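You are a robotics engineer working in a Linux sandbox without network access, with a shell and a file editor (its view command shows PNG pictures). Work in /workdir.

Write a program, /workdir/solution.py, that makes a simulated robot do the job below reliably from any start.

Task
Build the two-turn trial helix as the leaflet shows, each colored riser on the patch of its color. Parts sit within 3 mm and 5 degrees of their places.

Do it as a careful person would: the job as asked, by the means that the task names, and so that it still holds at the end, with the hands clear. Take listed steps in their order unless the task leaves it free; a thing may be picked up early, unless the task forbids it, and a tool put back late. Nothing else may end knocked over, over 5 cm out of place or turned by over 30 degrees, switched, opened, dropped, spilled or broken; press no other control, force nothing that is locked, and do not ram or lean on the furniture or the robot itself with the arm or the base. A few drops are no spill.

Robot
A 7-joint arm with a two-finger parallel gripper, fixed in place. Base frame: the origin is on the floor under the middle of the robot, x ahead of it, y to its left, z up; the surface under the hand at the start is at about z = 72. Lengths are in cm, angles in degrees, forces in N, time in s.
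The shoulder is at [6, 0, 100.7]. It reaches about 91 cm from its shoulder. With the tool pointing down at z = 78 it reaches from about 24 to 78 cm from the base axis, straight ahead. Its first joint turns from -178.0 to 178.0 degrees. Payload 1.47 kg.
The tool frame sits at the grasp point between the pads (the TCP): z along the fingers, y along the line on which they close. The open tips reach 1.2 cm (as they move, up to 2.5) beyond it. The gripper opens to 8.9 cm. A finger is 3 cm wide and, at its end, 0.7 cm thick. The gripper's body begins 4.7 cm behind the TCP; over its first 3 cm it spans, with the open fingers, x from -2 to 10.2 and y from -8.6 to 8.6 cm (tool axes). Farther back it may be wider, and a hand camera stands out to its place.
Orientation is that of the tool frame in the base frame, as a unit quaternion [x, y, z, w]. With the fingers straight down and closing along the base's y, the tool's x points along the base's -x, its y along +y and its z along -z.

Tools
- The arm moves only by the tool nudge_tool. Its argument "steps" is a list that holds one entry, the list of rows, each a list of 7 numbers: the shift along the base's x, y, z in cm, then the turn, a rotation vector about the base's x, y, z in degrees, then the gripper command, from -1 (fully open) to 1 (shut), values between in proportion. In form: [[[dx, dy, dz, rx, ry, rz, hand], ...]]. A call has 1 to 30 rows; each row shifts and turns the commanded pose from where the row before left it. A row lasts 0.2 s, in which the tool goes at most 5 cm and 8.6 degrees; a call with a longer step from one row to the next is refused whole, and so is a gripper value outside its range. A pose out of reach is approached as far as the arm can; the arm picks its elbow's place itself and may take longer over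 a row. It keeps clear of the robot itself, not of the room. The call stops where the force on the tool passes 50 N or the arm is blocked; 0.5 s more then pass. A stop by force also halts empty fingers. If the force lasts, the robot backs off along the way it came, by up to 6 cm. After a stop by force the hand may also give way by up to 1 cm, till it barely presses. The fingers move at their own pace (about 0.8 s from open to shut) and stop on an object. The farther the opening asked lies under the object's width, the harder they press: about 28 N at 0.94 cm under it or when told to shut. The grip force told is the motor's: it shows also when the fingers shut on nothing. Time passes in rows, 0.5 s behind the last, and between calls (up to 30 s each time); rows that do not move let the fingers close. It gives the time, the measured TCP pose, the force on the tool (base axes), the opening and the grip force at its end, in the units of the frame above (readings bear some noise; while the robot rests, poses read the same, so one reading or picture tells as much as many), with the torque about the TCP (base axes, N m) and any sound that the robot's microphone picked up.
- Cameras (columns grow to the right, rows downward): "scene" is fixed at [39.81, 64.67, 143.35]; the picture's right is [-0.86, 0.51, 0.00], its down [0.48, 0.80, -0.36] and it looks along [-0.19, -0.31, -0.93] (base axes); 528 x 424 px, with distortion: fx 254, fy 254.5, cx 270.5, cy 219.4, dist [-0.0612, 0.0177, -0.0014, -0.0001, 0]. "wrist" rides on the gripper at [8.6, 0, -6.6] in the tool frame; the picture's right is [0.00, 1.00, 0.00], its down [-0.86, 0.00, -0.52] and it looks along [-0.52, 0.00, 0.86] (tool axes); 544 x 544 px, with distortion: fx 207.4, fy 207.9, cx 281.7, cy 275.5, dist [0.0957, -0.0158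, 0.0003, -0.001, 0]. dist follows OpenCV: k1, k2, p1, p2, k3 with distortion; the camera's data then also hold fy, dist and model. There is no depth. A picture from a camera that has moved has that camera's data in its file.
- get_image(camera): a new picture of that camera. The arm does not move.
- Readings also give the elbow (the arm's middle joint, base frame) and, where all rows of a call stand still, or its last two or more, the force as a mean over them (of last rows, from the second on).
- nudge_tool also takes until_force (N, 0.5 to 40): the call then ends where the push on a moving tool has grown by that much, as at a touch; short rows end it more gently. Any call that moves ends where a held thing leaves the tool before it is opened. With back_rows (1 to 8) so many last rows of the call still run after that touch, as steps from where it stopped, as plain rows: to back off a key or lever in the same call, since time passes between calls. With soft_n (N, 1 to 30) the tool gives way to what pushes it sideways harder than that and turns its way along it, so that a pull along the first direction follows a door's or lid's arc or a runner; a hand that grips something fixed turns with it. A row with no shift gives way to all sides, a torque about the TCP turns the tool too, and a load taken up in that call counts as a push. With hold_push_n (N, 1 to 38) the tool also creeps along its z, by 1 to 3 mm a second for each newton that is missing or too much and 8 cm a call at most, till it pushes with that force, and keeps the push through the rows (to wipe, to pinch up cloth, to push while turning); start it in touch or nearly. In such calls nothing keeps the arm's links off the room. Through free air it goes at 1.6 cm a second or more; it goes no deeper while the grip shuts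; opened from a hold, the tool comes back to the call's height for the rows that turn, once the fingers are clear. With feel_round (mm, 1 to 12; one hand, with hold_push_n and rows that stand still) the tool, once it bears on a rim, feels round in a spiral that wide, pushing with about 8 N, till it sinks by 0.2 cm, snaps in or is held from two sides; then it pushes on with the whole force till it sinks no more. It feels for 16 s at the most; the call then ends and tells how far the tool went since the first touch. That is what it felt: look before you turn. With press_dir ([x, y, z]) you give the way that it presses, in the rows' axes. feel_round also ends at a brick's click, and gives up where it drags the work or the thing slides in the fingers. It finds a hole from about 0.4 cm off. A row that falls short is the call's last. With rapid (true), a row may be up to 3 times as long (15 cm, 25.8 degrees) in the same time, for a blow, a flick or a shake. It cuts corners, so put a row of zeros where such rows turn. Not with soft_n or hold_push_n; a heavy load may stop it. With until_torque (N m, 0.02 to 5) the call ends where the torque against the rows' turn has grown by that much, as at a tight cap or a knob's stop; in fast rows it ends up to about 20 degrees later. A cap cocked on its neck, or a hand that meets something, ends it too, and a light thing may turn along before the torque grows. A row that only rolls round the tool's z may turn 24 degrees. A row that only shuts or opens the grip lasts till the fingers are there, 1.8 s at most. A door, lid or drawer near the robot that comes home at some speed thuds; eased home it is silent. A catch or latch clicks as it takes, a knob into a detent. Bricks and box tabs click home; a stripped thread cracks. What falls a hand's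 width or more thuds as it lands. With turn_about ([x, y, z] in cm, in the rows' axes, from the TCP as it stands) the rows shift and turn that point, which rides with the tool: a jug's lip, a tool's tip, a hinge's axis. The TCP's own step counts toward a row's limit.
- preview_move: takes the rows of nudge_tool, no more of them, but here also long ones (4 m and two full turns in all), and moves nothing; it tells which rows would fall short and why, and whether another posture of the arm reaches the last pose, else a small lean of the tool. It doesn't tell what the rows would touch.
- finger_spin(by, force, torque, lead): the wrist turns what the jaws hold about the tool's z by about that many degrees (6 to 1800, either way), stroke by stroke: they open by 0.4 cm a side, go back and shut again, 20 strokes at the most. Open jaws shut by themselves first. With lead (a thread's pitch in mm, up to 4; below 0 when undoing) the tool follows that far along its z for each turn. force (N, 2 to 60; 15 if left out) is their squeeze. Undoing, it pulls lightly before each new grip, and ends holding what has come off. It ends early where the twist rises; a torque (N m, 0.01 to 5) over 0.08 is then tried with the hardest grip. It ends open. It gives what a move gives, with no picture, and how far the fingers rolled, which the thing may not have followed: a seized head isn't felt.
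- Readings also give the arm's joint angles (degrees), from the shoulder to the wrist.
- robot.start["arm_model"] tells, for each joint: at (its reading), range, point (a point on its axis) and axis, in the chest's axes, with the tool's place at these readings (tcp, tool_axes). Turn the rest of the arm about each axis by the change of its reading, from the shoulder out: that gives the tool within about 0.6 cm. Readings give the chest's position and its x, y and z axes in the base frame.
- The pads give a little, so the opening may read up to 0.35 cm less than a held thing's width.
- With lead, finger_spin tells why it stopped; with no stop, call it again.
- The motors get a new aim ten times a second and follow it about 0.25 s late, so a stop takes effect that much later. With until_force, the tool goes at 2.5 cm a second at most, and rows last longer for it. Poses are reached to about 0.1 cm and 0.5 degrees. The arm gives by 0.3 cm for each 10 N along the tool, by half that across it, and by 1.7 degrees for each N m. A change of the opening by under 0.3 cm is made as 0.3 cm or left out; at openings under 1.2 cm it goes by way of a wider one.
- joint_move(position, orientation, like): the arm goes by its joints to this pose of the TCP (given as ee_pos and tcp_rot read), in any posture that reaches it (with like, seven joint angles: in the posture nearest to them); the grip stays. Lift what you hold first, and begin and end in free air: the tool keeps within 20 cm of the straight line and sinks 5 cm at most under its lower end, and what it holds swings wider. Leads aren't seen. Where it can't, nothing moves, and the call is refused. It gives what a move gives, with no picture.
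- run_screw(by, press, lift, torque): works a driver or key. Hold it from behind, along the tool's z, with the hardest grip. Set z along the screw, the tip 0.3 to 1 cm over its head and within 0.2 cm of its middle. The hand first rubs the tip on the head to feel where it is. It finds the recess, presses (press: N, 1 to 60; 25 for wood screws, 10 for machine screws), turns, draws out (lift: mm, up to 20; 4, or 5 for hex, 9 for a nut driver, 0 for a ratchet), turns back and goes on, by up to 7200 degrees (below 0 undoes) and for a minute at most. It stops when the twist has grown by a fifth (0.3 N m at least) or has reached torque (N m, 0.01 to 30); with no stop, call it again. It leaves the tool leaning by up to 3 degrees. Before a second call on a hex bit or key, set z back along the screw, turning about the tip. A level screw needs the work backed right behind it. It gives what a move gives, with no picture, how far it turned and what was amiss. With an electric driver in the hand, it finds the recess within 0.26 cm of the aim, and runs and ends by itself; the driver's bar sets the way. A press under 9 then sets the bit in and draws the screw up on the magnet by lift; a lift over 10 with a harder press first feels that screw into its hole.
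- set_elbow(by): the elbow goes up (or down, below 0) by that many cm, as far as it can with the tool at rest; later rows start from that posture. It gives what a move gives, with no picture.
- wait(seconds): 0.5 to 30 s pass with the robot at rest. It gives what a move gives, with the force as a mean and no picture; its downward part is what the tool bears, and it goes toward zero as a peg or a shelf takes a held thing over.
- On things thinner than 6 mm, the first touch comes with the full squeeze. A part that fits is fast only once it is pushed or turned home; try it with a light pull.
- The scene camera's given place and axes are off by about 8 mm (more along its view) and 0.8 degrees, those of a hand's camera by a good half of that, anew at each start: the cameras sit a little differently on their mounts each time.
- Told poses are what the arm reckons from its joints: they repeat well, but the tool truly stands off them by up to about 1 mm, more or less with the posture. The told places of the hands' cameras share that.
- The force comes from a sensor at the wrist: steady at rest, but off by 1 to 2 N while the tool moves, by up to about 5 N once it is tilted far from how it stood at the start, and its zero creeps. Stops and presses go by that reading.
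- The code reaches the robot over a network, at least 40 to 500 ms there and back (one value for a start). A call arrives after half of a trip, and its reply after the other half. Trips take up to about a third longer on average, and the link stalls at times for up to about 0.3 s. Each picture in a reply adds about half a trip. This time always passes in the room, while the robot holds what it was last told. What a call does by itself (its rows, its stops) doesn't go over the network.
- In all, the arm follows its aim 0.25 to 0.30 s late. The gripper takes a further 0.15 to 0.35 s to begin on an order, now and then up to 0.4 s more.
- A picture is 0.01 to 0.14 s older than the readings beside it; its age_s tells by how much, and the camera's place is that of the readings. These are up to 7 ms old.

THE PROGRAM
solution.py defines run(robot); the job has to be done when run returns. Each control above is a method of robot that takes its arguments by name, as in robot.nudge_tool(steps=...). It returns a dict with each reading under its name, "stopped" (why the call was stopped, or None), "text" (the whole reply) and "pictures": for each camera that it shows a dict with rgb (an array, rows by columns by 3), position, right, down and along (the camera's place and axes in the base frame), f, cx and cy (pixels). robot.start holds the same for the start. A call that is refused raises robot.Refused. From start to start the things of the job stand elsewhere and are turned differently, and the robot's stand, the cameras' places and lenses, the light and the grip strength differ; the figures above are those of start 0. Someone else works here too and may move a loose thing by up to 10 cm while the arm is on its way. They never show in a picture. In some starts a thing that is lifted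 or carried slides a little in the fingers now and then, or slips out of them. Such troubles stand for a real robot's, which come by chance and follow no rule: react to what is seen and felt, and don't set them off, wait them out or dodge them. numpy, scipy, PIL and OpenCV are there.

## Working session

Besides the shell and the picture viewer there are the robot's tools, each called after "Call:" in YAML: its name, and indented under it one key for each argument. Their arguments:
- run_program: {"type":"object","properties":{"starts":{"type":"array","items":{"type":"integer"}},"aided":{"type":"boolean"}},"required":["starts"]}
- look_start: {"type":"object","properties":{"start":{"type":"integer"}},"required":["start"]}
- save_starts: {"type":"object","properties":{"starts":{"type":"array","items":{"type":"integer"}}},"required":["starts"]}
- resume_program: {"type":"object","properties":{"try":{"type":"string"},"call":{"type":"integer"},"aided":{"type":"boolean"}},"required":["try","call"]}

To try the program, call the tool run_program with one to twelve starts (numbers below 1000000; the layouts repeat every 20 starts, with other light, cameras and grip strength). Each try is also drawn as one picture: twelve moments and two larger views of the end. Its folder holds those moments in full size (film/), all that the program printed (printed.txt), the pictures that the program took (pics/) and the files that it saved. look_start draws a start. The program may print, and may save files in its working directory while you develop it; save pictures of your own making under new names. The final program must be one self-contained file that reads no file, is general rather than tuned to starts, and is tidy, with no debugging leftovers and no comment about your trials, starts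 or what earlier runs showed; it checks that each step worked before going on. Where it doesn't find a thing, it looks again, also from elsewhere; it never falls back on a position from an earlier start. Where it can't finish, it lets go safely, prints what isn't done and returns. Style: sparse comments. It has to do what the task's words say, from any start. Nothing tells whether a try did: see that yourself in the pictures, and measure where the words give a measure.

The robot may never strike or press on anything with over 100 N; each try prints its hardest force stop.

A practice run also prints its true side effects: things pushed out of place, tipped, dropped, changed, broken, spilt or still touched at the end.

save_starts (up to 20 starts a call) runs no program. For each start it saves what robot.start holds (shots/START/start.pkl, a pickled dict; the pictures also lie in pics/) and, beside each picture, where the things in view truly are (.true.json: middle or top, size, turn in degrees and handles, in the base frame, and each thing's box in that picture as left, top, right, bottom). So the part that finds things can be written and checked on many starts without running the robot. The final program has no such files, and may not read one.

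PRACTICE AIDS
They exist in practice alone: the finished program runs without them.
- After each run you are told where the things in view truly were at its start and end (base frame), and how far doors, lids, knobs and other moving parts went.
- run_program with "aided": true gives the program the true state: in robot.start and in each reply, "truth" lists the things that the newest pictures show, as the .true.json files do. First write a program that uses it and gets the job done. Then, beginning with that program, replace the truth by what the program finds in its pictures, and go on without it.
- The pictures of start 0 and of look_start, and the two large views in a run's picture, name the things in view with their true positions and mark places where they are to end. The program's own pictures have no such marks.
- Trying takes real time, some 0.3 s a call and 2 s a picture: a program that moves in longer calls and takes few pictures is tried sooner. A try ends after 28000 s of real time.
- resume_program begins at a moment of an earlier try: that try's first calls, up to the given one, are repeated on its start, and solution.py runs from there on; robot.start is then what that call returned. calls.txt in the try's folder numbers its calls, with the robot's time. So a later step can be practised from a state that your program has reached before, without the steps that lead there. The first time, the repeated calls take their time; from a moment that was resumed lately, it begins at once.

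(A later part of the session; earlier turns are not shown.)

View /workdir/v/sv.png

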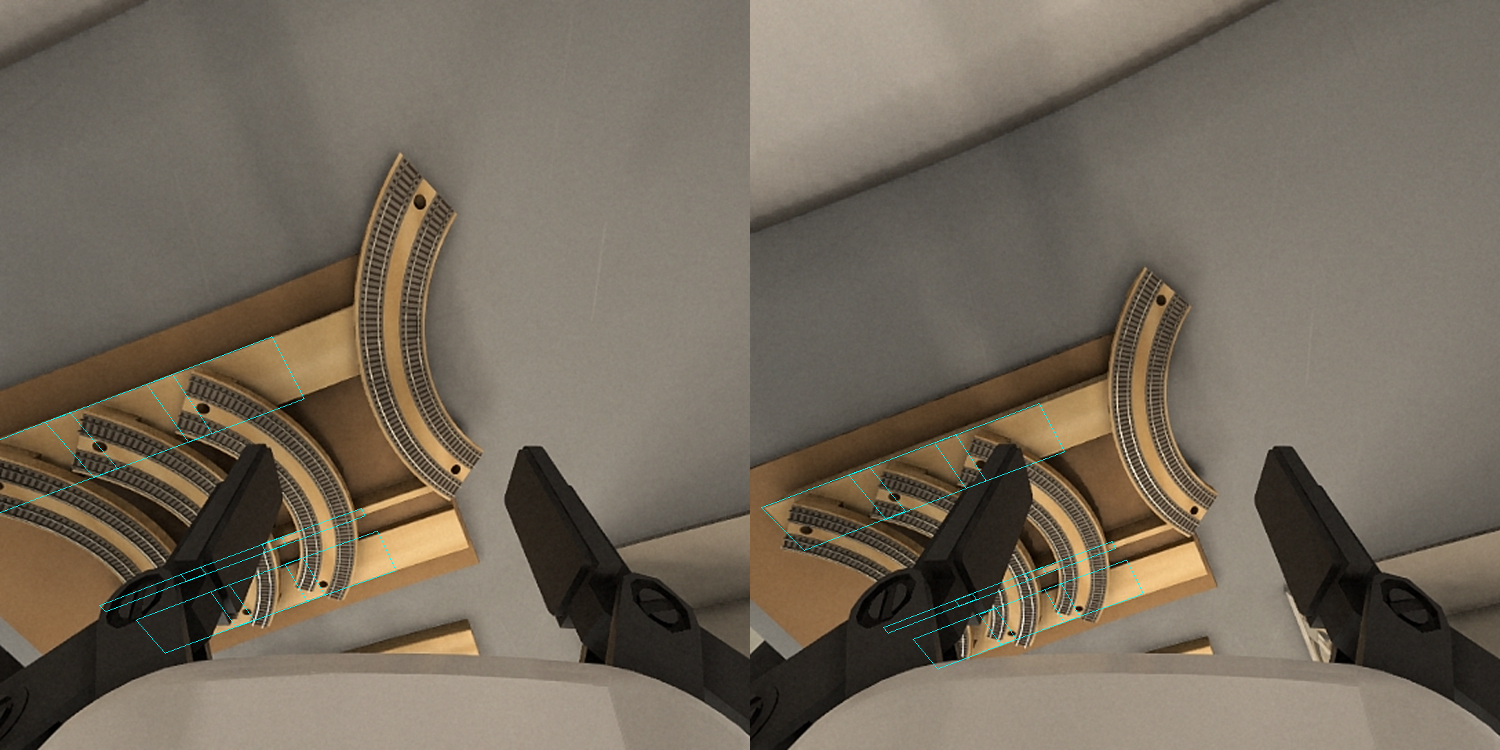

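```bash
cd /workdir && wc -l src/*.py && cat src/a_geometry.py
```

```text
  440 src/a_geometry.py
  414 src/b_vision.py
  200 src/c_arm.py
  180 src/d_holds.py
  267 src/e_bench.py
  307 src/f_job.py
 1808 total
"""Builds the two-turn trial helix.

Every part is found and followed by fitting its edges to the wrist camera's pictures, also while it is
in the fingers. Lengths are in cm, angles in degrees, poses are 4 x 4 matrices in the base frame.
"""
import collections
import contextlib
import functools
import itertools

import cv2
import numpy as np
from scipy.ndimage import gaussian_filter1d, maximum_filter
from scipy.optimize import linear_sum_assignment
from scipy.spatial.transform import Rotation

TABLE_Z = 72.0
BOARD_THICKNESS = 0.9
RADIUS = 12.0
RISE = 1.1
ARCH_HEIGHT = 4.4
RISER_HEIGHTS = {"red": 1.4, "yellow": 2.5, "green": 3.6, "blue": 4.7}
LONG_PIN, SHORT_PIN = 1.4, 0.8
FULL_OPENING = 8.87

# Colours as log(red / green), log(blue / green) and the spread of each.
CHROMA = {
    "red": (1.02, -0.18, 0.22, 0.2), "yellow": (0.22, -1.3, 0.2, 0.4), "green": (-0.5, -0.5, 0.2, 0.2),
    "blue": (-0.3, 0.43, 0.2, 0.2), "orange": (0.7, -0.7, 0.2, 0.27), "wood": (0.2, -0.37, 0.13, 0.15),
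    "white": (0.07, -0.1, 0.12, 0.12), "black": (0.04, -0.06, 0.14, 0.16),
    "brass": (0.23, -0.55, 0.15, 0.2),
}


# ---------------------------------------------------------------- poses and solids

def pose(x=0.0, y=0.0, z=0.0, yaw=0.0, pitch=0.0, roll=0.0):
    T = np.eye(4)
    T[:3, :3] = Rotation.from_euler("xyz", [roll, pitch, yaw], degrees=True).as_matrix()
    T[:3, 3] = x, y, z
    return T


def twist(v):
    T = np.eye(4)
    T[:3, :3] = cv2.Rodrigues(np.radians(v[3:6]))[0]
    T[:3, 3] = v[:3]
    return T


def inv(T):
    return np.linalg.inv(T)


def carry(T, points):
    return np.asarray(points, float) @ T[:3, :3].T + T[:3, 3]


def raised(T, dz):
    return pose(z=dz) @ T


def heading(T):
    return np.degrees(np.arctan2(T[..., 1, 0], T[..., 0, 0]))


def levelled(T):
    return pose(*T[:3, 3], yaw=heading(T))


def lean(T):
    return np.degrees(np.arccos(np.clip(T[..., 2, 2], -1, 1)))


def turn_between(A, B):
    return Rotation.from_matrix(B[:3, :3] @ A[:3, :3].T).as_rotvec(degrees=True)


def gap(A, B):
    return np.linalg.norm(A[:3, 3] - B[:3, 3])


def close(A, B, distance, angle):
    return gap(A, B) < distance and np.linalg.norm(turn_between(A, B)) < angle


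def wrap(angle):
    return (angle + 180.0) % 360.0 - 180.0


def unit(v):
    return v / np.maximum(np.linalg.norm(v, axis=-1, keepdims=True), 1e-9)


DOWN = pose(pitch=180)


class Solids:
    """A set of oriented boxes."""

    def __init__(self, frames=(), halves=()):
        self.frames = np.reshape(frames, (-1, 4, 4))
        self.halves = np.reshape(halves, (-1, 3))

    @staticmethod
    def box(xs, ys, zs):
        low, high = np.sort([xs, ys, zs]).T
        return Solids(pose(*(low + high) / 2), (high - low) / 2)

    @staticmethod
    def join(sets):
        sets = [Solids(), *sets]
        return Solids(np.concatenate([s.frames for s in sets]), np.concatenate([s.halves for s in sets]))

    def moved(self, T):
        return Solids(T @ self.frames, self.halves)

    def grown(self, margin):
        return Solids(self.frames, self.halves + margin)

    def widened(self, margin):
        return self.grown(margin * np.linalg.norm(self.frames[:, :2, :3], axis=1))

    def only(self, chosen):
        return Solids(self.frames[chosen], self.halves[chosen])

    def near(self, point, distance):
        outside = np.maximum(np.abs(self.local(np.array([point]))[:, 0]) - self.halves, 0)
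        return self.only(np.linalg.norm(outside, axis=1) < distance)

    def extents(self):
        return (np.abs(self.frames[:, :3, :3]) * self.halves[:, None]).sum(2)

    def local(self, points):
        return (points[None] - self.frames[:, None, :3, 3]) @ self.frames[:, :3, :3]

    def skin(self, spacing):
        points = []
        for T, half in zip(self.frames, self.halves):
            axes = [np.linspace(-h, h, int(2 * h / spacing) + 2) for h in half]
            grid = np.stack(np.meshgrid(*axes), -1).reshape(-1, 3)
            points.append(carry(T, grid[(np.abs(grid) > half - 1e-6).any(1)]))
        return np.concatenate(points)

    def faces(self, spacing):
        """Points on the outer faces, and their normals."""
        points, normals = [], []
        for T, half, axis, side in ((T, half, axis, side) for T, half in zip(self.frames, self.halves)
                                    for axis in range(3) for side in (-1, 1)):
            counts = np.round(2 * half / spacing).astype(int)
            axes = [(2 * np.arange(n) + 1 - n) * h / max(n, 1) for h, n in zip(half, counts)]
            axes[axis] = [side * (half[axis] + 0.05)]
            points.append(carry(T, np.stack(np.meshgrid(*axes), -1).reshape(-1, 3)))
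            normals.append(np.tile(side * T[:3, axis], (len(points[-1]), 1)))
        points, normals = np.concatenate(points), np.concatenate(normals)
        outer = self.distances(points) > 0.02
        return points[outer], normals[outer]

    def distances(self, points):
        return (np.abs(self.local(points)) - self.halves[:, None]).max(2).min(0, initial=np.inf)

    def clearance(self, points):
        return self.distances(points).min()

    def crossings(self, start, step):
        """Where lines, given in the boxes' own axes, enter and leave them."""
        a, b = ((side * self.halves[:, None] - start) / (step + 1e-9) for side in (-1, 1))
        return np.minimum(a, b).max(2), np.maximum(a, b).min(2)

    def tops(self, points):
        """The height of the highest face over or under each point."""
        enter, leave = self.crossings(self.local(points * (1, 1, 0)), self.frames[:, None, 2, :3])
        return np.where(enter < leave, leave, -np.inf).max(0, initial=-np.inf)

    def hide(self, eye, points):
        if not len(self.frames) or not len(points):
            return np.zeros(len(points), bool)
        middle = points.mean(0)
        line, spread = middle - eye, np.linalg.norm(points - middle, axis=1).max()
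        offsets = self.frames[:, :3, 3] - eye
        aside = offsets - np.clip(offsets @ line / (line @ line), 0, 1)[:, None] * line
        boxes = self.only(np.linalg.norm(aside, axis=1) < spread + np.linalg.norm(self.halves, axis=1))
        start = boxes.local(eye[None])
        enter, leave = boxes.crossings(start, boxes.local(points) - start)
        return ((enter < leave) & (enter < 1) & (leave > 0)).any(0)


def tip_reach(opening):
    """How far the fingertips stand beyond the TCP."""
    return np.interp(opening, [0, 2.2, 3.6, 4.5, 5.3, 6.7, 8.87], [2.44, 2.51, 2.44, 2.35, 2.24, 1.93, 1.21])


def hand_solids(opening):
    tip, pad = tip_reach(opening), opening / 2
    sections = [(1.5, 0.72, 0, 0.7), (1.5, 1.5, 0.7, 4.0), (1.7, 2.6, 4.0, 5.2), (1.9, 4.2, 5.2, 9.0)]
    boxes = [Solids.box((-wide, wide), (side * pad, side * (pad + thick)), (tip - top, tip - foot))
             for wide, thick, foot, top in sections for side in (-1, 1)]
    return Solids.join(boxes + [Solids.box((-3.3, 3.3), (-5.0, 5.0), (-9.0, -5.2))])


CAMERA_SOLIDS = Solids.join([Solids.box((6.0, 10.6), (-2.5, 2.5), (-9.0, -4.7)),
                             Solids.box((-9.0, -3.3), (-3.0, 3.0), (-12.0, -8.0))])


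# ---------------------------------------------------------------- the parts' shapes

UP, UNDER = (0, 0, 1), (0, 0, -1)
PLAIN, BRIGHT_LEFT, WOOD_LEFT = range(3)


def line(a, b, face=UP, other=None, kind=PLAIN, spacing=0.4):
    """Edge samples as rows of point, tangent, two face normals and the edge's kind."""
    a, b = np.array(a, float), np.array(b, float)
    length = np.linalg.norm(b - a)
    along = np.linspace(0.25, length - 0.25, max(2, int(length / spacing)))
    return np.array([[*(a + unit(b - a) * s), *unit(b - a), *face, *(other or face), kind] for s in along])


def ring(centre, bright_inside=False, count=12, face=UP):
    """The rim of a hole or a screw head."""
    turn = face[2] if bright_inside else -face[2]
    angles = np.arange(count) * 2 * np.pi / count
    return np.array([[*(np.array(centre) + [0.34 * c, 0.34 * s, 0]), -s * turn, c * turn, 0, *face, *face,
                      BRIGHT_LEFT] for c, s in zip(np.cos(angles), np.sin(angles))])


def box_edges(x, y, height, spacing=0.4):
    edges = []
    for s in (-1, 1):
        for z, face in ((height, UP), (0, UNDER)):
            edges.append(line((-x, s * y, z), (x, s * y, z), face, (0, s, 0), spacing=spacing))
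            edges.append(line((s * x, -y, z), (s * x, y, z), face, (s, 0, 0), spacing=spacing))
        for t in (-1, 1):
            edges.append(line((s * x, t * y, 0), (s * x, t * y, height), (s, 0, 0), (0, t, 0), spacing=spacing))
    return np.concatenate(edges)


def moved_edges(T, edges):
    turned = [edges[:, i:i + 3] @ T[:3, :3].T for i in (3, 6, 9)]
    return np.hstack([carry(T, edges[:, :3]), *turned, edges[:, 12:]])


def rectangle_print(x, y, centre=np.eye(4)):
    """What a rectangle looks like from above: 1 on it, -1 around it."""
    def weights(points):
        outside = (np.abs(carry(inv(centre), points)[..., :2]) - (x, y)).max(-1)
        return (outside < 0) * 1.0 - ((outside > 0.15) & (outside < 1.0))
    return weights


class Shape:
    """A part's model. Its origin lies under its middle; `top` is the height of its upper face there."""

    def __init__(self, name, edges, solids, top, prints, holes=(), pin=LONG_PIN, symmetric=True):
        self.name, self.solids, self.top, self.prints = name, solids, top, prints
        self.edges = np.concatenate([edges, *[ring(hole, face=UNDER) for hole in holes]])
        self.holes, self.pin = np.array(holes, float), pin
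        self.turns = [np.eye(4), pose(yaw=180)] if symmetric else [np.eye(4)]
        self.skin, self.faces = solids.skin(0.7), solids.faces(0.7)
        self.size = np.linalg.norm(self.skin[:, :2], axis=1).max()
        self.centre = pose(*(edges[:, :3].min(0) + edges[:, :3].max(0)) / 2)
        self.half = np.array([*np.abs(self.skin[:, :2]).max(0), top / 2])

    def grounded(self, turn):
        """The part's pose when it is turned so and stands on the origin."""
        points = carry(turn, self.skin)
        low, high = points.min(0), points.max(0)
        return pose(*-(low + high)[:2] / 2, -low[2]) @ turn


def pin_solids(height):
    places = [(0, -1, LONG_PIN), (0, 1, LONG_PIN), (-3, 0, SHORT_PIN), (3, 0, SHORT_PIN)]
    return [Solids.box((x - 0.3, x + 0.3), (y - 0.3, y + 0.3), (height, height + h)) for x, y, h in places]


def riser_shape(colour):
    h = RISER_HEIGHTS[colour]
    solids = Solids.join([Solids.box((-3.65, 3.65), (-2, 2), (0, h))] + pin_solids(h))
    return Shape(colour + " riser", box_edges(3.65, 2, h), solids, h, [(colour, rectangle_print(3.65, 2))],
                 [(-3, 0, 0), (3, 0, 0)], SHORT_PIN)


def arch_shape():
    h, under, leg = ARCH_HEIGHT, ARCH_HEIGHT - 0.6, 2.35
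    outer = box_edges(3.65, 2, h)
    edges = [outer[(outer[:, 2] > 0.1) | (np.abs(outer[:, 0]) > leg + 0.2)]]
    for s, t in itertools.product((-1, 1), repeat=2):
        edges.append(line((0, t * 2, under), (s * leg, t * 2, under), (0, t, 0), UNDER))
        edges.append(line((s * leg, t * 2, 0), (s * leg, t * 2, under), (0, t, 0), (-s, 0, 0)))
        edges.append(line((s * leg, 0, 0), (s * leg, t * 2, 0), (-s, 0, 0), UNDER))
    boxes = [Solids.box((s * leg, s * 3.65), (-2, 2), (0, h)) for s in (-1, 1)]
    solids = Solids.join(boxes + [Solids.box((-3.65, 3.65), (-2, 2), (under, h))] + pin_solids(h))
    return Shape("arch riser", np.concatenate(edges), solids, h, [("white", rectangle_print(3.65, 2))],
                 [(-3, 0, 0), (3, 0, 0)], SHORT_PIN)


def block_shape(name, colour, marks, *prints):
    x, y, h = 1.9, 0.9, 1.6
    edges = np.concatenate([box_edges(x, y, h, 0.25), ring((0, 0, h)), *marks(y, h)])
    return Shape(name, edges, Solids.box((-x, x), (-y, y), (0, h)), h, [(colour, rectangle_print(x, y)), *prints],
                 [(0, 0, 0)])


def screw_heads(y, h):
    return [ring((s * 1.15, 0, h + 0.22), True) for s in (-1, 1)]


def screw_print(points):
    x, y = np.abs(points[..., 0]), np.abs(points[..., 1])
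    off = np.hypot(x - 1.15, y)
    return (off < 0.4) * 1.0 - ((off > 0.6) & (x < 1.7) & (y < 0.8))


def stripes(y, h):
    corners = [(-y, 0), (-y, h), (y, h), (y, 0)]
    faces = [(0, -1, 0), UP, (0, 1, 0)]
    edges = []
    for x, way in ((-1.46, -1), (-0.84, 1), (0.84, -1), (1.46, 1)):
        for face, a, b in zip(faces, corners, corners[1:]):
            edges.append(line(*[(x, *a), (x, *b)][::way], face, kind=BRIGHT_LEFT, spacing=0.3))
    return edges


def stripe_print(points):
    x, y = np.abs(points[..., 0]), np.abs(points[..., 1])
    return (y < 0.9) * ((np.abs(x - 1.15) < 0.32) * 1.0 - (x < 0.6))


def on_arc(radius, angle, below=0.0):
    """A point of an arc's deck; the angle counts from its middle toward its high end."""
    a = np.radians(angle)
    return np.array([radius * np.cos(a) - RADIUS, radius * np.sin(a), 1.55 + RISE * angle / 90 - below])


def arc_shape():
    hole_radius, hole_angle, end = np.hypot(RADIUS, 1), 45 - np.degrees(np.arctan2(1, RADIUS)), 44.75
    edges = []
    for radius, way in ((10.16, 1), (11.54, -1), (12.46, 1), (13.84, -1)):
        for angle in np.linspace(-43, 43, 30):
            if abs(radius - RADIUS) > 1 or abs(abs(angle) - hole_angle) > 2.5:
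                tangent = unit(on_arc(radius, angle + way) - on_arc(radius, angle - way))
                edges.append([[*on_arc(radius, angle), *tangent, *UP, *UP, WOOD_LEFT]])
    boxes = []
    for s in (-1, 1):
        edges.append(ring(on_arc(hole_radius, s * hole_angle), count=20))
        edges.append(line(on_arc(10, s * end), on_arc(14, s * end), spacing=0.3))
        foot = pose(*on_arc(RADIUS, s * 39.5)[:2], RISE * (s > 0), yaw=s * 39.5)
        boxes.append(Solids.box((-2, 2), (-1.1, 1.1), (0, 0.6)).moved(foot))
        sole = [(*on_arc(r, s * a)[:2], foot[2, 3]) for r, a in ((10, 34), (14, 34), (14, end), (10, end), (10, 34))]
        edges += [line(a, b, UNDER) for a, b in itertools.pairwise(sole)]
    for radius, angle in itertools.product((10, 14), np.linspace(-32, 32, 24)):
        tangent = unit(on_arc(radius, angle + 1) - on_arc(radius, angle - 1))
        edges.append([[*on_arc(radius, angle, 0.5), *tangent, *UNDER, *UNDER, PLAIN]])
    for angle in np.arange(-40, 41, 10):
        deck = pose(*on_arc(RADIUS, angle), yaw=angle, roll=3.3)
        boxes.append(Solids.box((-2, 2), (-1.1, 1.1), (-0.5, 0)).moved(deck))

    def weights(points):
        across = np.abs(np.hypot(points[..., 0] + RADIUS, points[..., 1]) - RADIUS)
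        inside = np.abs(np.arctan2(points[..., 1], points[..., 0] + RADIUS)) < np.radians(end)
        return inside * ((across < 0.46) * 1.0 - ((across > 0.6) & (across < 1.75)))

    holes = [(*on_arc(hole_radius, s * hole_angle)[:2], RISE * (s > 0)) for s in (-1, 1)]
    return Shape("roadbed arc", np.concatenate(edges), Solids.join(boxes), 1.55, [("wood", weights)], holes,
                 symmetric=False)


def station(quarter, z=0.0):
    """A place on the helix in the board's frame, counted in quarter turns from the red patch."""
    return pose(yaw=90 * quarter) @ pose(RADIUS, 0, z)


def board_shape():
    def outline(x, y):
        return [line(a, b, spacing=0.6) for a, b in itertools.pairwise([(x, y, 0), (-x, y, 0), (-x, -y, 0),
                                                                         (x, -y, 0), (x, y, 0)])]

    edges = [moved_edges(station(k), side) for k in range(4) for side in outline(4.09, 2.39)]
    edges += [moved_edges(pose(yaw=45), side[::2]) for side in outline(14.44, 14.44)]
    boxes = [Solids.box((-14.5, 14.5), (-14.5, 14.5), (-3, 0)).moved(pose(yaw=45))]
    boxes += [Solids.box((x - 0.3, x + 0.3), (-0.3, 0.3), (0, SHORT_PIN)).moved(station(k))
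              for k in range(4) for x in (-3, 3)]
    prints = [(colour, rectangle_print(4.1, 2.4, station(k))) for k, colour in enumerate(RISER_HEIGHTS)]
    return Shape("baseboard", np.concatenate(edges), Solids.join(boxes), 0.0, prints, symmetric=False)


BOARD, ARC, ARCH = board_shape(), arc_shape(), arch_shape()
RISERS = [riser_shape(colour) for colour in RISER_HEIGHTS]
FEEDER = block_shape("feeder terminal", "black", screw_heads, ("brass", screw_print))
BUMPER = block_shape("track bumper", "orange", stripes, ("white", stripe_print))

RACK_PITCH = 6.12
RACK_SLOT = Solids.join([Solids.box((-14.2, 2.3), (-12.2, 12.2), (-2, -0.6)),
                         *[Solids.box((-5.4, 2.2), ys, (-2, top))
                           for ys, top in (((-10, -6), 0), ((-3.65, -2.95), 0.85), ((6, 10), RISE))]])

# The leaflet's stand and the bench's two ends, seen from the middle between the racks.
LEAFLET = Solids.box((0, 25), (-33, 33), (4, 34)).moved(pose(15.5, pitch=27))
WALLS = Solids.join([Solids.box((-60, 60), (side * 57, side * 70), (0, 80)) for side in (-1, 1)])


def leaflet_steps():
    """The parts in the leaflet's order, each with its place in the board's frame."""
    def level(n):
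        return RISER_HEIGHTS["red"] + RISE * n

    def arcs(*numbers):
        return [(ARC, station(n + 0.5, level(n))) for n in numbers]

    def arches(*numbers):
        return [(ARCH, station(n, level(n) - ARCH_HEIGHT)) for n in numbers]

    return [*[(riser, station(n)) for n, riser in enumerate(RISERS)], *arcs(0, 1, 2),
            (FEEDER, station(0, level(0)) @ pose(y=-1)), *arches(4), *arcs(3), *arches(5, 6, 7), *arcs(4, 5, 6),
            *arches(8), *arcs(7), (BUMPER, station(8, level(8)) @ pose(y=1))]


STEPS = leaflet_steps()


class Part:
    """A part that has been seen. Once built in, it has its `step` and its `home` in the board's frame."""

    def __init__(self, shape, at, strayed=False):
        self.shape, self.at, self.strayed = shape, at, strayed
        self.step = self.home = None
        self.doubts = 0.0

    @property
    def solids(self):
        return self.shape.solids.moved(self.at)

    @property
    def middle(self):
        return carry(self.at, (0, 0, self.shape.top))

    def under(self, solids):
        """The share of the part that has some of the solids over it."""
        points = carry(self.at, self.shape.faces[0])
        return (solids.near(self.middle, self.shape.size + 12).grown(-0.12).tops(points) > points[:, 2]).mean()
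```

```bash
cd /workdir && cat src/b_vision.py
```

```text
# ---------------------------------------------------------------- seeing

def camera_pose(picture):
    T = np.eye(4)
    axes = np.array([picture["right"], picture["down"], picture["along"]], float).T
    T[:3, :3] = Rotation.from_matrix(axes).as_matrix()
    T[:3, 3] = picture["position"]
    return T


class View:
    """A picture with its camera's pose and, for the wrist camera, the hand that stands in it."""

    def __init__(self, picture, camera, tool=None, opening=FULL_OPENING):
        self.rgb = np.asarray(picture["rgb"], np.float32)
        self.camera, self.tool, self.opening = camera, tool, opening
        self.focal = np.array([picture["f"], picture.get("fy", picture["f"])])
        self.centre = np.array([picture["cx"], picture["cy"]])
        self.dist = picture.get("dist", np.zeros(5))
        self.hand = Solids() if tool is None else hand_solids(opening).moved(tool)
        self.colours = {}

    def project(self, points):
        local = (points - self.camera[:3, 3]) @ self.camera[:3, :3]
        depth = np.maximum(local[..., 2], 1e-3)
        x, y = local[..., 0] / depth, local[..., 1] / depth
        r = x * x + y * y
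        k1, k2, p1, p2, k3 = self.dist
        radial = np.where(r < 2.8, 1 + r * (k1 + r * (k2 + r * k3)), 10.0)
        bent = np.stack([x * radial + 2 * p1 * x * y + p2 * (r + 2 * x * x),
                         y * radial + p1 * (r + 2 * y * y) + 2 * p2 * x * y], -1)
        return np.clip(bent * self.focal + self.centre, -1e4, 1e4)

    def inside(self, pixels, border=5):
        return ((pixels > border) & (pixels < np.array(self.rgb.shape[1::-1]) - 1 - border)).all(-1)

    def shows(self, points, blockers):
        seen = self.inside(self.project(points))
        seen[seen] = ~Solids.join([blockers, self.hand.grown(0.1)]).hide(self.camera[:3, 3], points[seen])
        return seen

    def hand_outlines(self):
        clouds = [self.project(Solids(T, half).skin(1.0)) for T, half in zip(self.hand.frames, self.hand.halves)]
        clouds = [pixels[self.inside(pixels, -150)].astype(np.int32) for pixels in clouds]
        return [cv2.convexHull(pixels) for pixels in clouds if len(pixels)]

    def colour(self, name):
        """How much each pixel looks like that colour, from 0 to 1."""
        if name not in self.colours:
            soft = cv2.GaussianBlur(self.rgb, (0, 0), 0.7) + 10
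            a, b, spread_a, spread_b = CHROMA[name]
            like = np.exp(-0.5 * ((np.log(soft[..., 0] / soft[..., 1]) - a) / spread_a) ** 2
                          - 0.5 * ((np.log(soft[..., 2] / soft[..., 1]) - b) / spread_b) ** 2)
            light = soft.mean(2) / np.percentile(soft[::4, ::4].mean(2), 85)
            if name in ("white", "wood"):
                like *= np.minimum(light, 1.3) ** 2
            if name == "black":
                like *= np.clip(1.4 - 1.2 * light, 0, 1)
            for outline in self.hand_outlines:
                cv2.fillConvexPoly(like, outline, float("nan"))
            self.colours[name] = like
        return self.colours[name]

    def ridges(self):
        """The picture's edges, blurred, as the cosine and sine of twice their direction."""
        soft = cv2.GaussianBlur(self.rgb, (0, 0), 0.8)
        gx, gy = (cv2.Sobel(soft, -1, *order) / (8 * soft.mean(2, keepdims=True) + 320) for order in ((1, 0), (0, 1)))
        doubled = np.dstack([(gy * gy - gx * gx).mean(2), (-2 * gx * gy).mean(2)])
        doubled /= np.linalg.norm(doubled, axis=2, keepdims=True) + 0.02 ** 2
        for outline in self.hand_outlines:
            cv2.fillConvexPoly(doubled, outline, (0, 0))
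        return 2 * cv2.GaussianBlur(doubled, (0, 0), 2.2) - 1.4 * cv2.GaussianBlur(doubled, (0, 0), 7)

    def visible(self, edges, blockers):
        to_eye = unit(self.camera[:3, 3] - edges[:, :3])
        facing = np.stack([(edges[:, 6:9] * to_eye).sum(1), (edges[:, 9:12] * to_eye).sum(1)])
        grazing = ((facing > 0) & (facing < 0.1)).any(0)
        seen = (facing.max(0) > 0.15) & ~grazing & (np.abs((edges[:, 3:6] * to_eye).sum(1)) < 0.96)
        seen[seen] = self.shows(edges[seen, :3] + 0.12 * to_eye[seen], blockers)
        return seen

    def profile(self, edges, reach):
        """Looks across each edge sample in half pixels: its pixel, its normal and the contrast on the way."""
        pixels = self.project(edges[:, :3])
        along = unit(self.project(edges[:, :3] + 0.01 * edges[:, 3:6]) - pixels)
        normal = np.c_[along[:, 1], -along[:, 0]]
        steps = np.arange(-reach - 1, reach + 1.01, 0.5)
        colours = 0
        for side in (-1, 0, 1):
            at = ((pixels + side * along)[:, None] + steps[:, None] * normal[:, None]).astype(np.float32)
            colours = colours + cv2.remap(self.rgb, at, None, cv2.INTER_CUBIC, borderMode=cv2.BORDER_REPLICATE) / 3
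        change = colours[:, 2:] - colours[:, :-2]
        signed = np.where((edges[:, 12:] == WOOD_LEFT) & (reach > 3), change[..., 0] - change[..., 2], change.mean(2))
        slope = np.where(edges[:, 12:] == PLAIN, np.sqrt((change ** 2).mean(2)), np.maximum(signed, 0))
        return pixels, normal, slope, colours[:, 2:-2].mean(2) + 40

    def match(self, edges, reach):
        """The picture's edge nearest to each edge sample: pixel, normal, offset and contrast."""
        pixels, normal, slope, light = self.profile(edges, reach)
        steps = np.arange(-reach, reach + 0.01, 0.5)
        before, here, after = slope[:, :-2], slope[:, 1:-1], slope[:, 2:]
        contrast = here / light * ((here >= before) & (here > after))
        appeal = contrast / (contrast + 0.05) * np.exp(-0.7 * (steps / reach) ** 2)
        best = np.arange(len(edges)), appeal.argmax(1)
        bend = np.minimum(before[best] - 2 * here[best] + after[best], -1e-6)
        offset = steps[best[1]] + 0.25 * np.clip((before[best] - after[best]) / bend, -1, 1)
        return pixels + offset[:, None] * normal, normal, offset, contrast[best]


def sharp(contrast):
    return np.clip((contrast - 0.012) / 0.04, 0, 1)


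def support(normals, offsets, contrast, play):
    """How well each edge sample is borne out, if its picture may be off by `play` pixels as a whole."""
    shifts = play * np.array(list(itertools.product((-1, -0.5, 0, 0.5, 1), repeat=2)))
    shares = sharp(contrast) * np.exp(-((offsets - shifts @ normals.T) / 0.7) ** 2)
    return shares[shares.sum(1).argmax()]


def scan(profiles, slopes, spread):
    """Tries many small moves at once and gives the one that puts most edge samples on edges."""
    contrast = np.concatenate([slope[:, 1:-1] / light for _, _, slope, light in profiles]).astype(np.float32)
    rows = np.random.default_rng(0).permutation(len(contrast))[:260]
    appeal, slopes = (contrast / (contrast + 0.06))[rows], slopes[rows]
    rng, moves, last = np.random.default_rng(0), np.zeros((1, len(spread))), appeal.shape[1] - 1
    for scatter, blur in ((1.1, 3.5), (0.4, 2.5), (0.18, 1.8), (0.08, 1.2)):
        moves = np.vstack([moves, moves[np.arange(1200) % len(moves)] + rng.normal(size=(1200, len(spread))) * spread * scatter])
        columns = np.clip(2 * moves @ slopes.T + last / 2 + 0.5, 0, last).astype(int)
        worth = gaussian_filter1d(appeal, blur)[np.arange(len(rows)), columns].mean(1)
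        moves = moves[np.argsort(0.002 * ((moves / spread) ** 2).sum(1) - worth)[:40]]
    return moves[0]


def fit(edges, views, place, spread, blockers, span, reaches=()):
    """Finds the x for which the edges, posed by place(x, view), lie on the pictures' edges.

    It searches `span` pixels wide. Gives x, the share of the visible edge samples that the pictures
    bear out, and their number.
    """
    spread = np.array(spread, float)
    x = np.zeros(len(spread))

    def sighted():
        chosen = [(v, edges[v.visible(moved_edges(place(x, v), edges), blockers(place(x, v), v))]) for v in views]
        return [(v, e) for v, e in chosen if len(e)]

    def across(method, reach):
        return [method(v, moved_edges(place(x, v), e), reach) for v, e in seen]

    def linearised(marks):
        def residuals(at):
            return np.concatenate([((v.project(carry(place(at, v), e[:, :3])) - m[0]) * m[1]).sum(1)
                                   for (v, e), m in zip(seen, marks)])

        start = residuals(x)
        return start, np.stack([(residuals(x + step) - start) / 0.01 for step in np.eye(len(x)) * 0.01], 1)

    seen = sighted()
    if seen and span:
        profiles = across(View.profile, span)
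        x = scan(profiles, linearised(profiles)[1], spread)
        seen = sighted()
    if not seen:
        return x, 0.0, 0
    for reach in (*reaches, 4, 3, 2, 1.5):
        matches = across(View.match, reach)
        start, slopes = linearised(matches)
        trust, step = sharp(np.concatenate([m[3] for m in matches])), np.zeros(len(x))
        for scale in (0.6, 0.35, 0.2, 0.2):
            weights = trust / (1 + ((start + slopes @ step) / (scale * reach)) ** 2) ** 2
            step = -np.linalg.solve((slopes.T * weights) @ slopes + np.diag(spread ** -2),
                                    (slopes.T * weights) @ start + x / spread ** 2)
        x = x + step
    shares = np.concatenate([support(*m[1:], 1.0 * (len(views) > 1)) for m in across(View.match, 2)])
    return x, shares.mean(), len(shares)


class Sighting:
    def __init__(self, at, score, count):
        self.at, self.score, self.count = at, score, count


def track(shape, guess, views, others, spread, span=0, pivot=None):
    """Fits a part near the guess; the spread counts along and about the pivot's axes."""
    pivot = guess if pivot is None else pivot
    rest = inv(pivot) @ guess

    def place(x, view=None):
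        return pivot @ twist(x) @ rest

    def blockers(T, view):
        return Solids.join([others, shape.solids.grown(-0.03).moved(T)])

    x, score, count = fit(shape.edges, views, place, spread, blockers, span)
    return Sighting(place(x), score, count)


def propose(shape, views, frame, extent):
    """Likely upright poses of a part that stands at the frame's height, from its colours seen from above."""
    cell = 0.7 if shape is BOARD else 0.3
    xs, ys = (np.arange(-half - shape.size, half + shape.size, cell) for half in extent)
    plane = carry(raised(frame, shape.top), np.stack([*np.meshgrid(xs, ys), np.zeros((len(ys), len(xs)))], -1))
    sums = np.zeros((len(shape.prints), *plane.shape[:2]), np.float32)
    total = np.full(plane.shape[:2], 0.01, np.float32)
    for view in views:
        pixels = view.project(plane).astype(np.float32)
        steep = unit(view.camera[:3, 3] - plane)[..., 2] ** 4
        likes = np.array([cv2.remap(view.colour(name), pixels, None, cv2.INTER_LINEAR, borderValue=float("nan"))
                          for name, _ in shape.prints])
        weight = steep * np.isfinite(likes[0])
        sums += np.nan_to_num(likes) * weight
        total += weight
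    half = int((shape.size + 0.9) / cell)
    ticks = np.arange(-half, half + 1) * cell
    patch = np.stack([*np.meshgrid(ticks, ticks), np.zeros((len(ticks), len(ticks)))], -1)
    best, best_yaw = np.full(total.shape, -np.inf), np.zeros(total.shape)
    for yaw in np.arange(0, 360 / len(shape.turns), 4 if shape.size > 5 else 10):
        response = 0
        for like, (_, weights) in zip(sums / total, shape.prints):
            w = weights(carry(pose(yaw=-yaw), patch))
            kernel = (w > 0) / (w > 0).sum() - (w < 0) / (w < 0).sum()
            response = response + cv2.filter2D(like, -1, kernel.astype(np.float32)) / len(shape.prints)
        best_yaw[response > best] = yaw
        best = np.maximum(best, response)
    best[(np.abs(ys)[:, None] > extent[1]) | (np.abs(xs) > extent[0])] = -np.inf
    while best.max() > 0.1:
        row, column = np.unravel_index(best.argmax(), best.shape)
        yield frame @ pose(xs[column], ys[row], yaw=best_yaw[row, column])
        best[np.hypot(xs - xs[column], (ys - ys[row])[:, None]) < min(shape.size, 3.0)] = -np.inf


def best_views(views, point, count):
    around = point + np.array([(0, 0, 0), (2, 0, 0), (-2, 0, 0), (0, 2, 0), (0, -2, 0)])

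    def worth(view):
        line = view.camera[:3, 3] - point
        return view.shows(around, Solids()).mean() ** 2 * line[2] / (line @ line)

    return [view for view in sorted(views, key=worth, reverse=True)[:count] if worth(view) > 0]


def slide_to_holes(at, views, others, span):
    """An arc fits its own circle anywhere; its two holes tell where on the circle it lies."""
    rings = np.concatenate([ring((x, y, z + ARC.top - RISE / 2)) for x, y, z in ARC.holes])
    slides = [at @ pose(*on_arc(RADIUS, a, ARC.top), yaw=a) for a in np.arange(-span, span + 0.1, 0.4)]
    edges = np.concatenate([moved_edges(T, rings) for T in slides])
    support = 0
    for view in views:
        _, _, offset, contrast = view.match(edges, 3)
        seen = view.shows(edges[:, :3], others)
        support = support + seen * np.minimum(contrast, 0.15) * np.exp(-(offset / 1.8) ** 2)
    return slides[np.reshape(support, (len(slides), -1)).sum(1).argmax()]


def tint(shape, at, views, others):
    """How well the faces that the light falls on show the part's colour, from 0 to 1."""
    points, normals = carry(at, shape.faces[0]), shape.faces[1] @ at[:3, :3].T
    points, colour, likes = points[normals[:, 2] > 0.55], shape.prints[0][0], []
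    for view in views:
        shown = view.shows(points, Solids.join([others, shape.solids.moved(at)]))
        columns, rows = view.project(points[shown]).round().astype(int).T
        likes.extend(view.colour(colour)[rows, columns])
    likes = np.array(likes)[np.isfinite(likes)]
    enough = {"white": 0.5, "wood": 0.12, "orange": 0.09}.get(colour, 0.25)
    return min(1.0, likes.mean() / enough) if len(likes) > 3 else 1.0


def taken(shape, at, solids):
    """Whether a part could not lie there, because something else does."""
    solids = solids.near(at[:3, 3], shape.size + 6)
    core = Solids(shape.solids.frames, np.maximum(shape.solids.halves - 0.4, 0.01)).skin(0.7)
    return solids.clearance(carry(at, shape.skin)) < -0.55 or (solids.distances(carry(at, core)) < 0).mean() > 0.2


def best(*sightings):
    return max(sightings, key=lambda s: s.score)


def settle(shape, guess, views, others):
    """The best fit near a rough guess."""
    def attempt(start, spread, span):
        found = track(shape, start, views, others, spread, span, start @ middle)
        found.score *= tint(shape, found.at, views, others)
        return found

    middle = pose(z=shape.top)
    wide = (0.5, 0.5, 0.3, 1.5, 2, 3) if shape is ARC else (0.5, 0.5, 0.3, 4, 4, 6)
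    near = attempt(guess, np.multiply(wide, 0.2), 6)
    if near.score > 0.8:
        return near
    found = best(near, attempt(guess, wide, 24))
    if shape is ARC:
        return best(found, attempt(slide_to_holes(found.at, views, others, 36), np.multiply(wide, 0.5), 10))
    for yaw, roll in itertools.product((0, -25, 25), (0, -18, 18)):
        if found.score < 0.7 and (yaw or roll):
            found = best(found, attempt(guess @ middle @ pose(yaw=yaw, roll=roll) @ inv(middle), wide, 24))
    return best(found, attempt(found.at, wide, 10))


def track_in_hand(shape, guess, view):
    """Fits a held part, which can slide between the pads and turn about their common axis."""
    def attempt(start):
        return track(shape, start, [view], Solids(), (0.4, 0.1, 0.3, 1.0, 4, 2 if shape is ARC else 1.0), 30, view.tool)

    steady = track(shape, guess, [view], Solids(), (0.025, 0.1, 0.025, 1.0, 0.5, 1.0), 0, view.tool)
    found = attempt(guess)
    if shape is ARC:
        found = best(found, attempt(slide_to_holes(found.at, [view], Solids(), 12)))
    for x, z, pitch in itertools.product((0, -0.9, 0.9), (0, 0.6), (0, -12, 12)):
        if max(found.score, steady.score) < 0.7:
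            found = best(found, attempt(view.tool @ pose(x, 0, z, pitch=pitch) @ inv(view.tool) @ guess))
    return steady if steady.score > found.score - (0.08 if shape.size < 3 else 0.0) else found


# ---------------------------------------------------------------- finding a part that has tumbled

def spread_out(points, count):
    """Indices of points that lie far apart."""
    chosen, distances = [0], np.full(len(points), np.inf)
    while len(chosen) < min(count, len(points)):
        distances = np.minimum(distances, np.linalg.norm(points - points[chosen[-1]], axis=1))
        chosen.append(int(distances.argmax()))
    return np.array(chosen)


def sphere(count):
    """Evenly spread directions, from straight up to straight down."""
    z, angle = 1 - (2 * np.arange(count) + 1) / count, 2.39996 * np.arange(count)
    return np.c_[np.sqrt(1 - z * z) * np.cos(angle), np.sqrt(1 - z * z) * np.sin(angle), z]


DIRECTIONS = sphere(72)[:36]


def evidence(shape, views, known, corner, counts, cell):
    """For each voxel: how much the views show an edge along each direction there, and the part's colour."""
    maps = [np.dstack([view.ridges(), np.minimum(view.colour(shape.prints[0][0]), 1)]) for view in views]
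    xs, ys = np.meshgrid(np.arange(counts[0]) * cell, np.arange(counts[1]) * cell, indexing="ij")
    fields = np.zeros((len(DIRECTIONS) + 1, counts[2], *xs.shape), np.int16)
    for level in range(counts[2]):
        points = carry(corner, np.stack([xs, ys, np.full(xs.shape, level * cell)], -1))
        tensor, colours = 0, []
        for view, image in zip(views, maps):
            found = cv2.remap(image, view.project(points).astype(np.float32), None, cv2.INTER_LINEAR,
                              borderValue=(0, 0, float("nan")))
            ray = unit(points - view.camera[:3, 3])
            right = unit(np.cross(view.camera[:3, 1], ray))
            u, w = ((axis @ corner[:3, :3] @ DIRECTIONS.T).astype(np.float32) for axis in (right, np.cross(ray, right)))
            tensor = tensor + found[..., :1] * (u * u - w * w) + found[..., 1:2] * 2 * u * w
            colours.append(np.nan_to_num(found[..., 2], nan=0.3))
        layer = np.dstack([tensor / len(views), np.sort(colours, axis=0)[1:-2].mean(0) - 0.3])
        slab = known.only(np.abs(known.frames[:, 2, 3] - points[0, 0, 2]) < known.extents()[:, 2] + 0.4)
        room = slab.distances(points.reshape(-1, 3)).reshape(*xs.shape, 1)
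        layer = np.where(room < -0.35, -0.5, np.where(room < 0.2, np.minimum(layer, 0.1), layer))
        fields[:, level] = np.moveaxis(layer, 2, 0) * 200
    return fields


def sweep(shape, views, known, frame, extent):
    """Tries a part in all attitudes and places over the frame's plane; gives the likeliest poses."""
    cell, step = (0.3, 22) if shape.size < 3 else (0.4, 13 if shape.size < 5 else 10)
    margin = int((shape.size + 1.5) / cell)
    nx, ny, nz = (np.array([2 * extent, 2 * extent, 13]) / cell).astype(int)
    corner = frame @ pose(*(np.array([-extent, -extent, 0]) - margin * cell))
    fields = evidence(shape, views, known, corner, np.array([nx, ny, nz]) + 2 * margin, cell)
    edges = moved_edges(inv(shape.centre), shape.edges)
    faces, normals = carry(inv(shape.centre), shape.faces[0]), shape.faces[1]
    results = []
    for up in sphere(int(41253 / step ** 2)):
        if (len(shape.turns) > 1 and up[1] < -0.1) or (shape is ARC and (abs(up[1]) > 0.7 or up[2] < 0.4)):
            continue
        tilt = Rotation.align_vectors([UP], [up])[0].as_matrix()
        shown = edges[np.maximum(edges[:, 6:9] @ up, edges[:, 9:12] @ up) > 0.2]
        shown = shown[~shape.solids.moved(inv(shape.centre)).hide(100 * up, shown[:, :3] + 0.15 * up)]
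        shown, lit = shown[spread_out(shown[:, :3], 56)], faces[normals @ up > 0.55]
        points = np.vstack([shown[:, :3], lit[spread_out(lit, 8 if shape is ARC else 20)]])
        for yaw in np.arange(0, 360, step):
            T = pose(yaw=yaw)
            T[:3, :3] = T[:3, :3] @ tilt
            channels = np.full(len(points), len(DIRECTIONS))
            channels[:len(shown)] = np.abs(shown[:, 3:6] @ T[:3, :3].T @ DIRECTIONS.T).argmax(1)
            total = np.zeros((nz, nx, ny), np.int16)
            for channel, (i, j, k) in zip(channels, np.round(carry(T, points) / cell).astype(int) + margin):
                total += fields[channel, k:k + nz, i:i + nx, j:j + ny]
            k, i, j = np.unravel_index(total.argmax(), total.shape)
            results.append((total[k, i, j], corner @ pose(*(np.array([i, j, k]) + margin) * cell) @ T))
    poses = []
    for _, T in sorted(results, key=lambda result: -result[0]):
        if len(poses) < 24 and not any(close(T @ turn, other, 1.0, 1.5 * step) for other in poses for turn in shape.turns):
            poses.append(T)
    return [T @ inv(shape.centre) for T in poses]


def best_attitude(shape, guesses, views, others):
    """The best fit from several rough guesses, also with the part turned over."""
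    def attempt(start, span):
        found = track(shape, start, views, others, (0.3, 0.3, 0.3, 5, 5, 5), span, start @ shape.centre)
        found.score *= 0 if taken(shape, found.at, others) else tint(shape, found.at, views, others)
        return found

    def weight(found):
        return (found.score - (0.4 if lean(found.at) < 120 else 0.44)) * found.count

    found = max((attempt(guess, 10) for guess in guesses), key=weight)
    if shape is ARC:
        turned = [pose(*on_arc(RADIUS, a)[:2], RISE * a / 90, a) for a in range(-12, 13, 3)]
    else:
        rolls = (0, 90, 180, 270) if shape.size < 3 or shape.top > 3 else (0, 180)
        turned = [shape.centre @ pose(roll=roll) @ inv(shape.centre) for roll in rolls]
    return max(found, *(attempt(found.at @ T, 8) for T in turned), key=weight)
```

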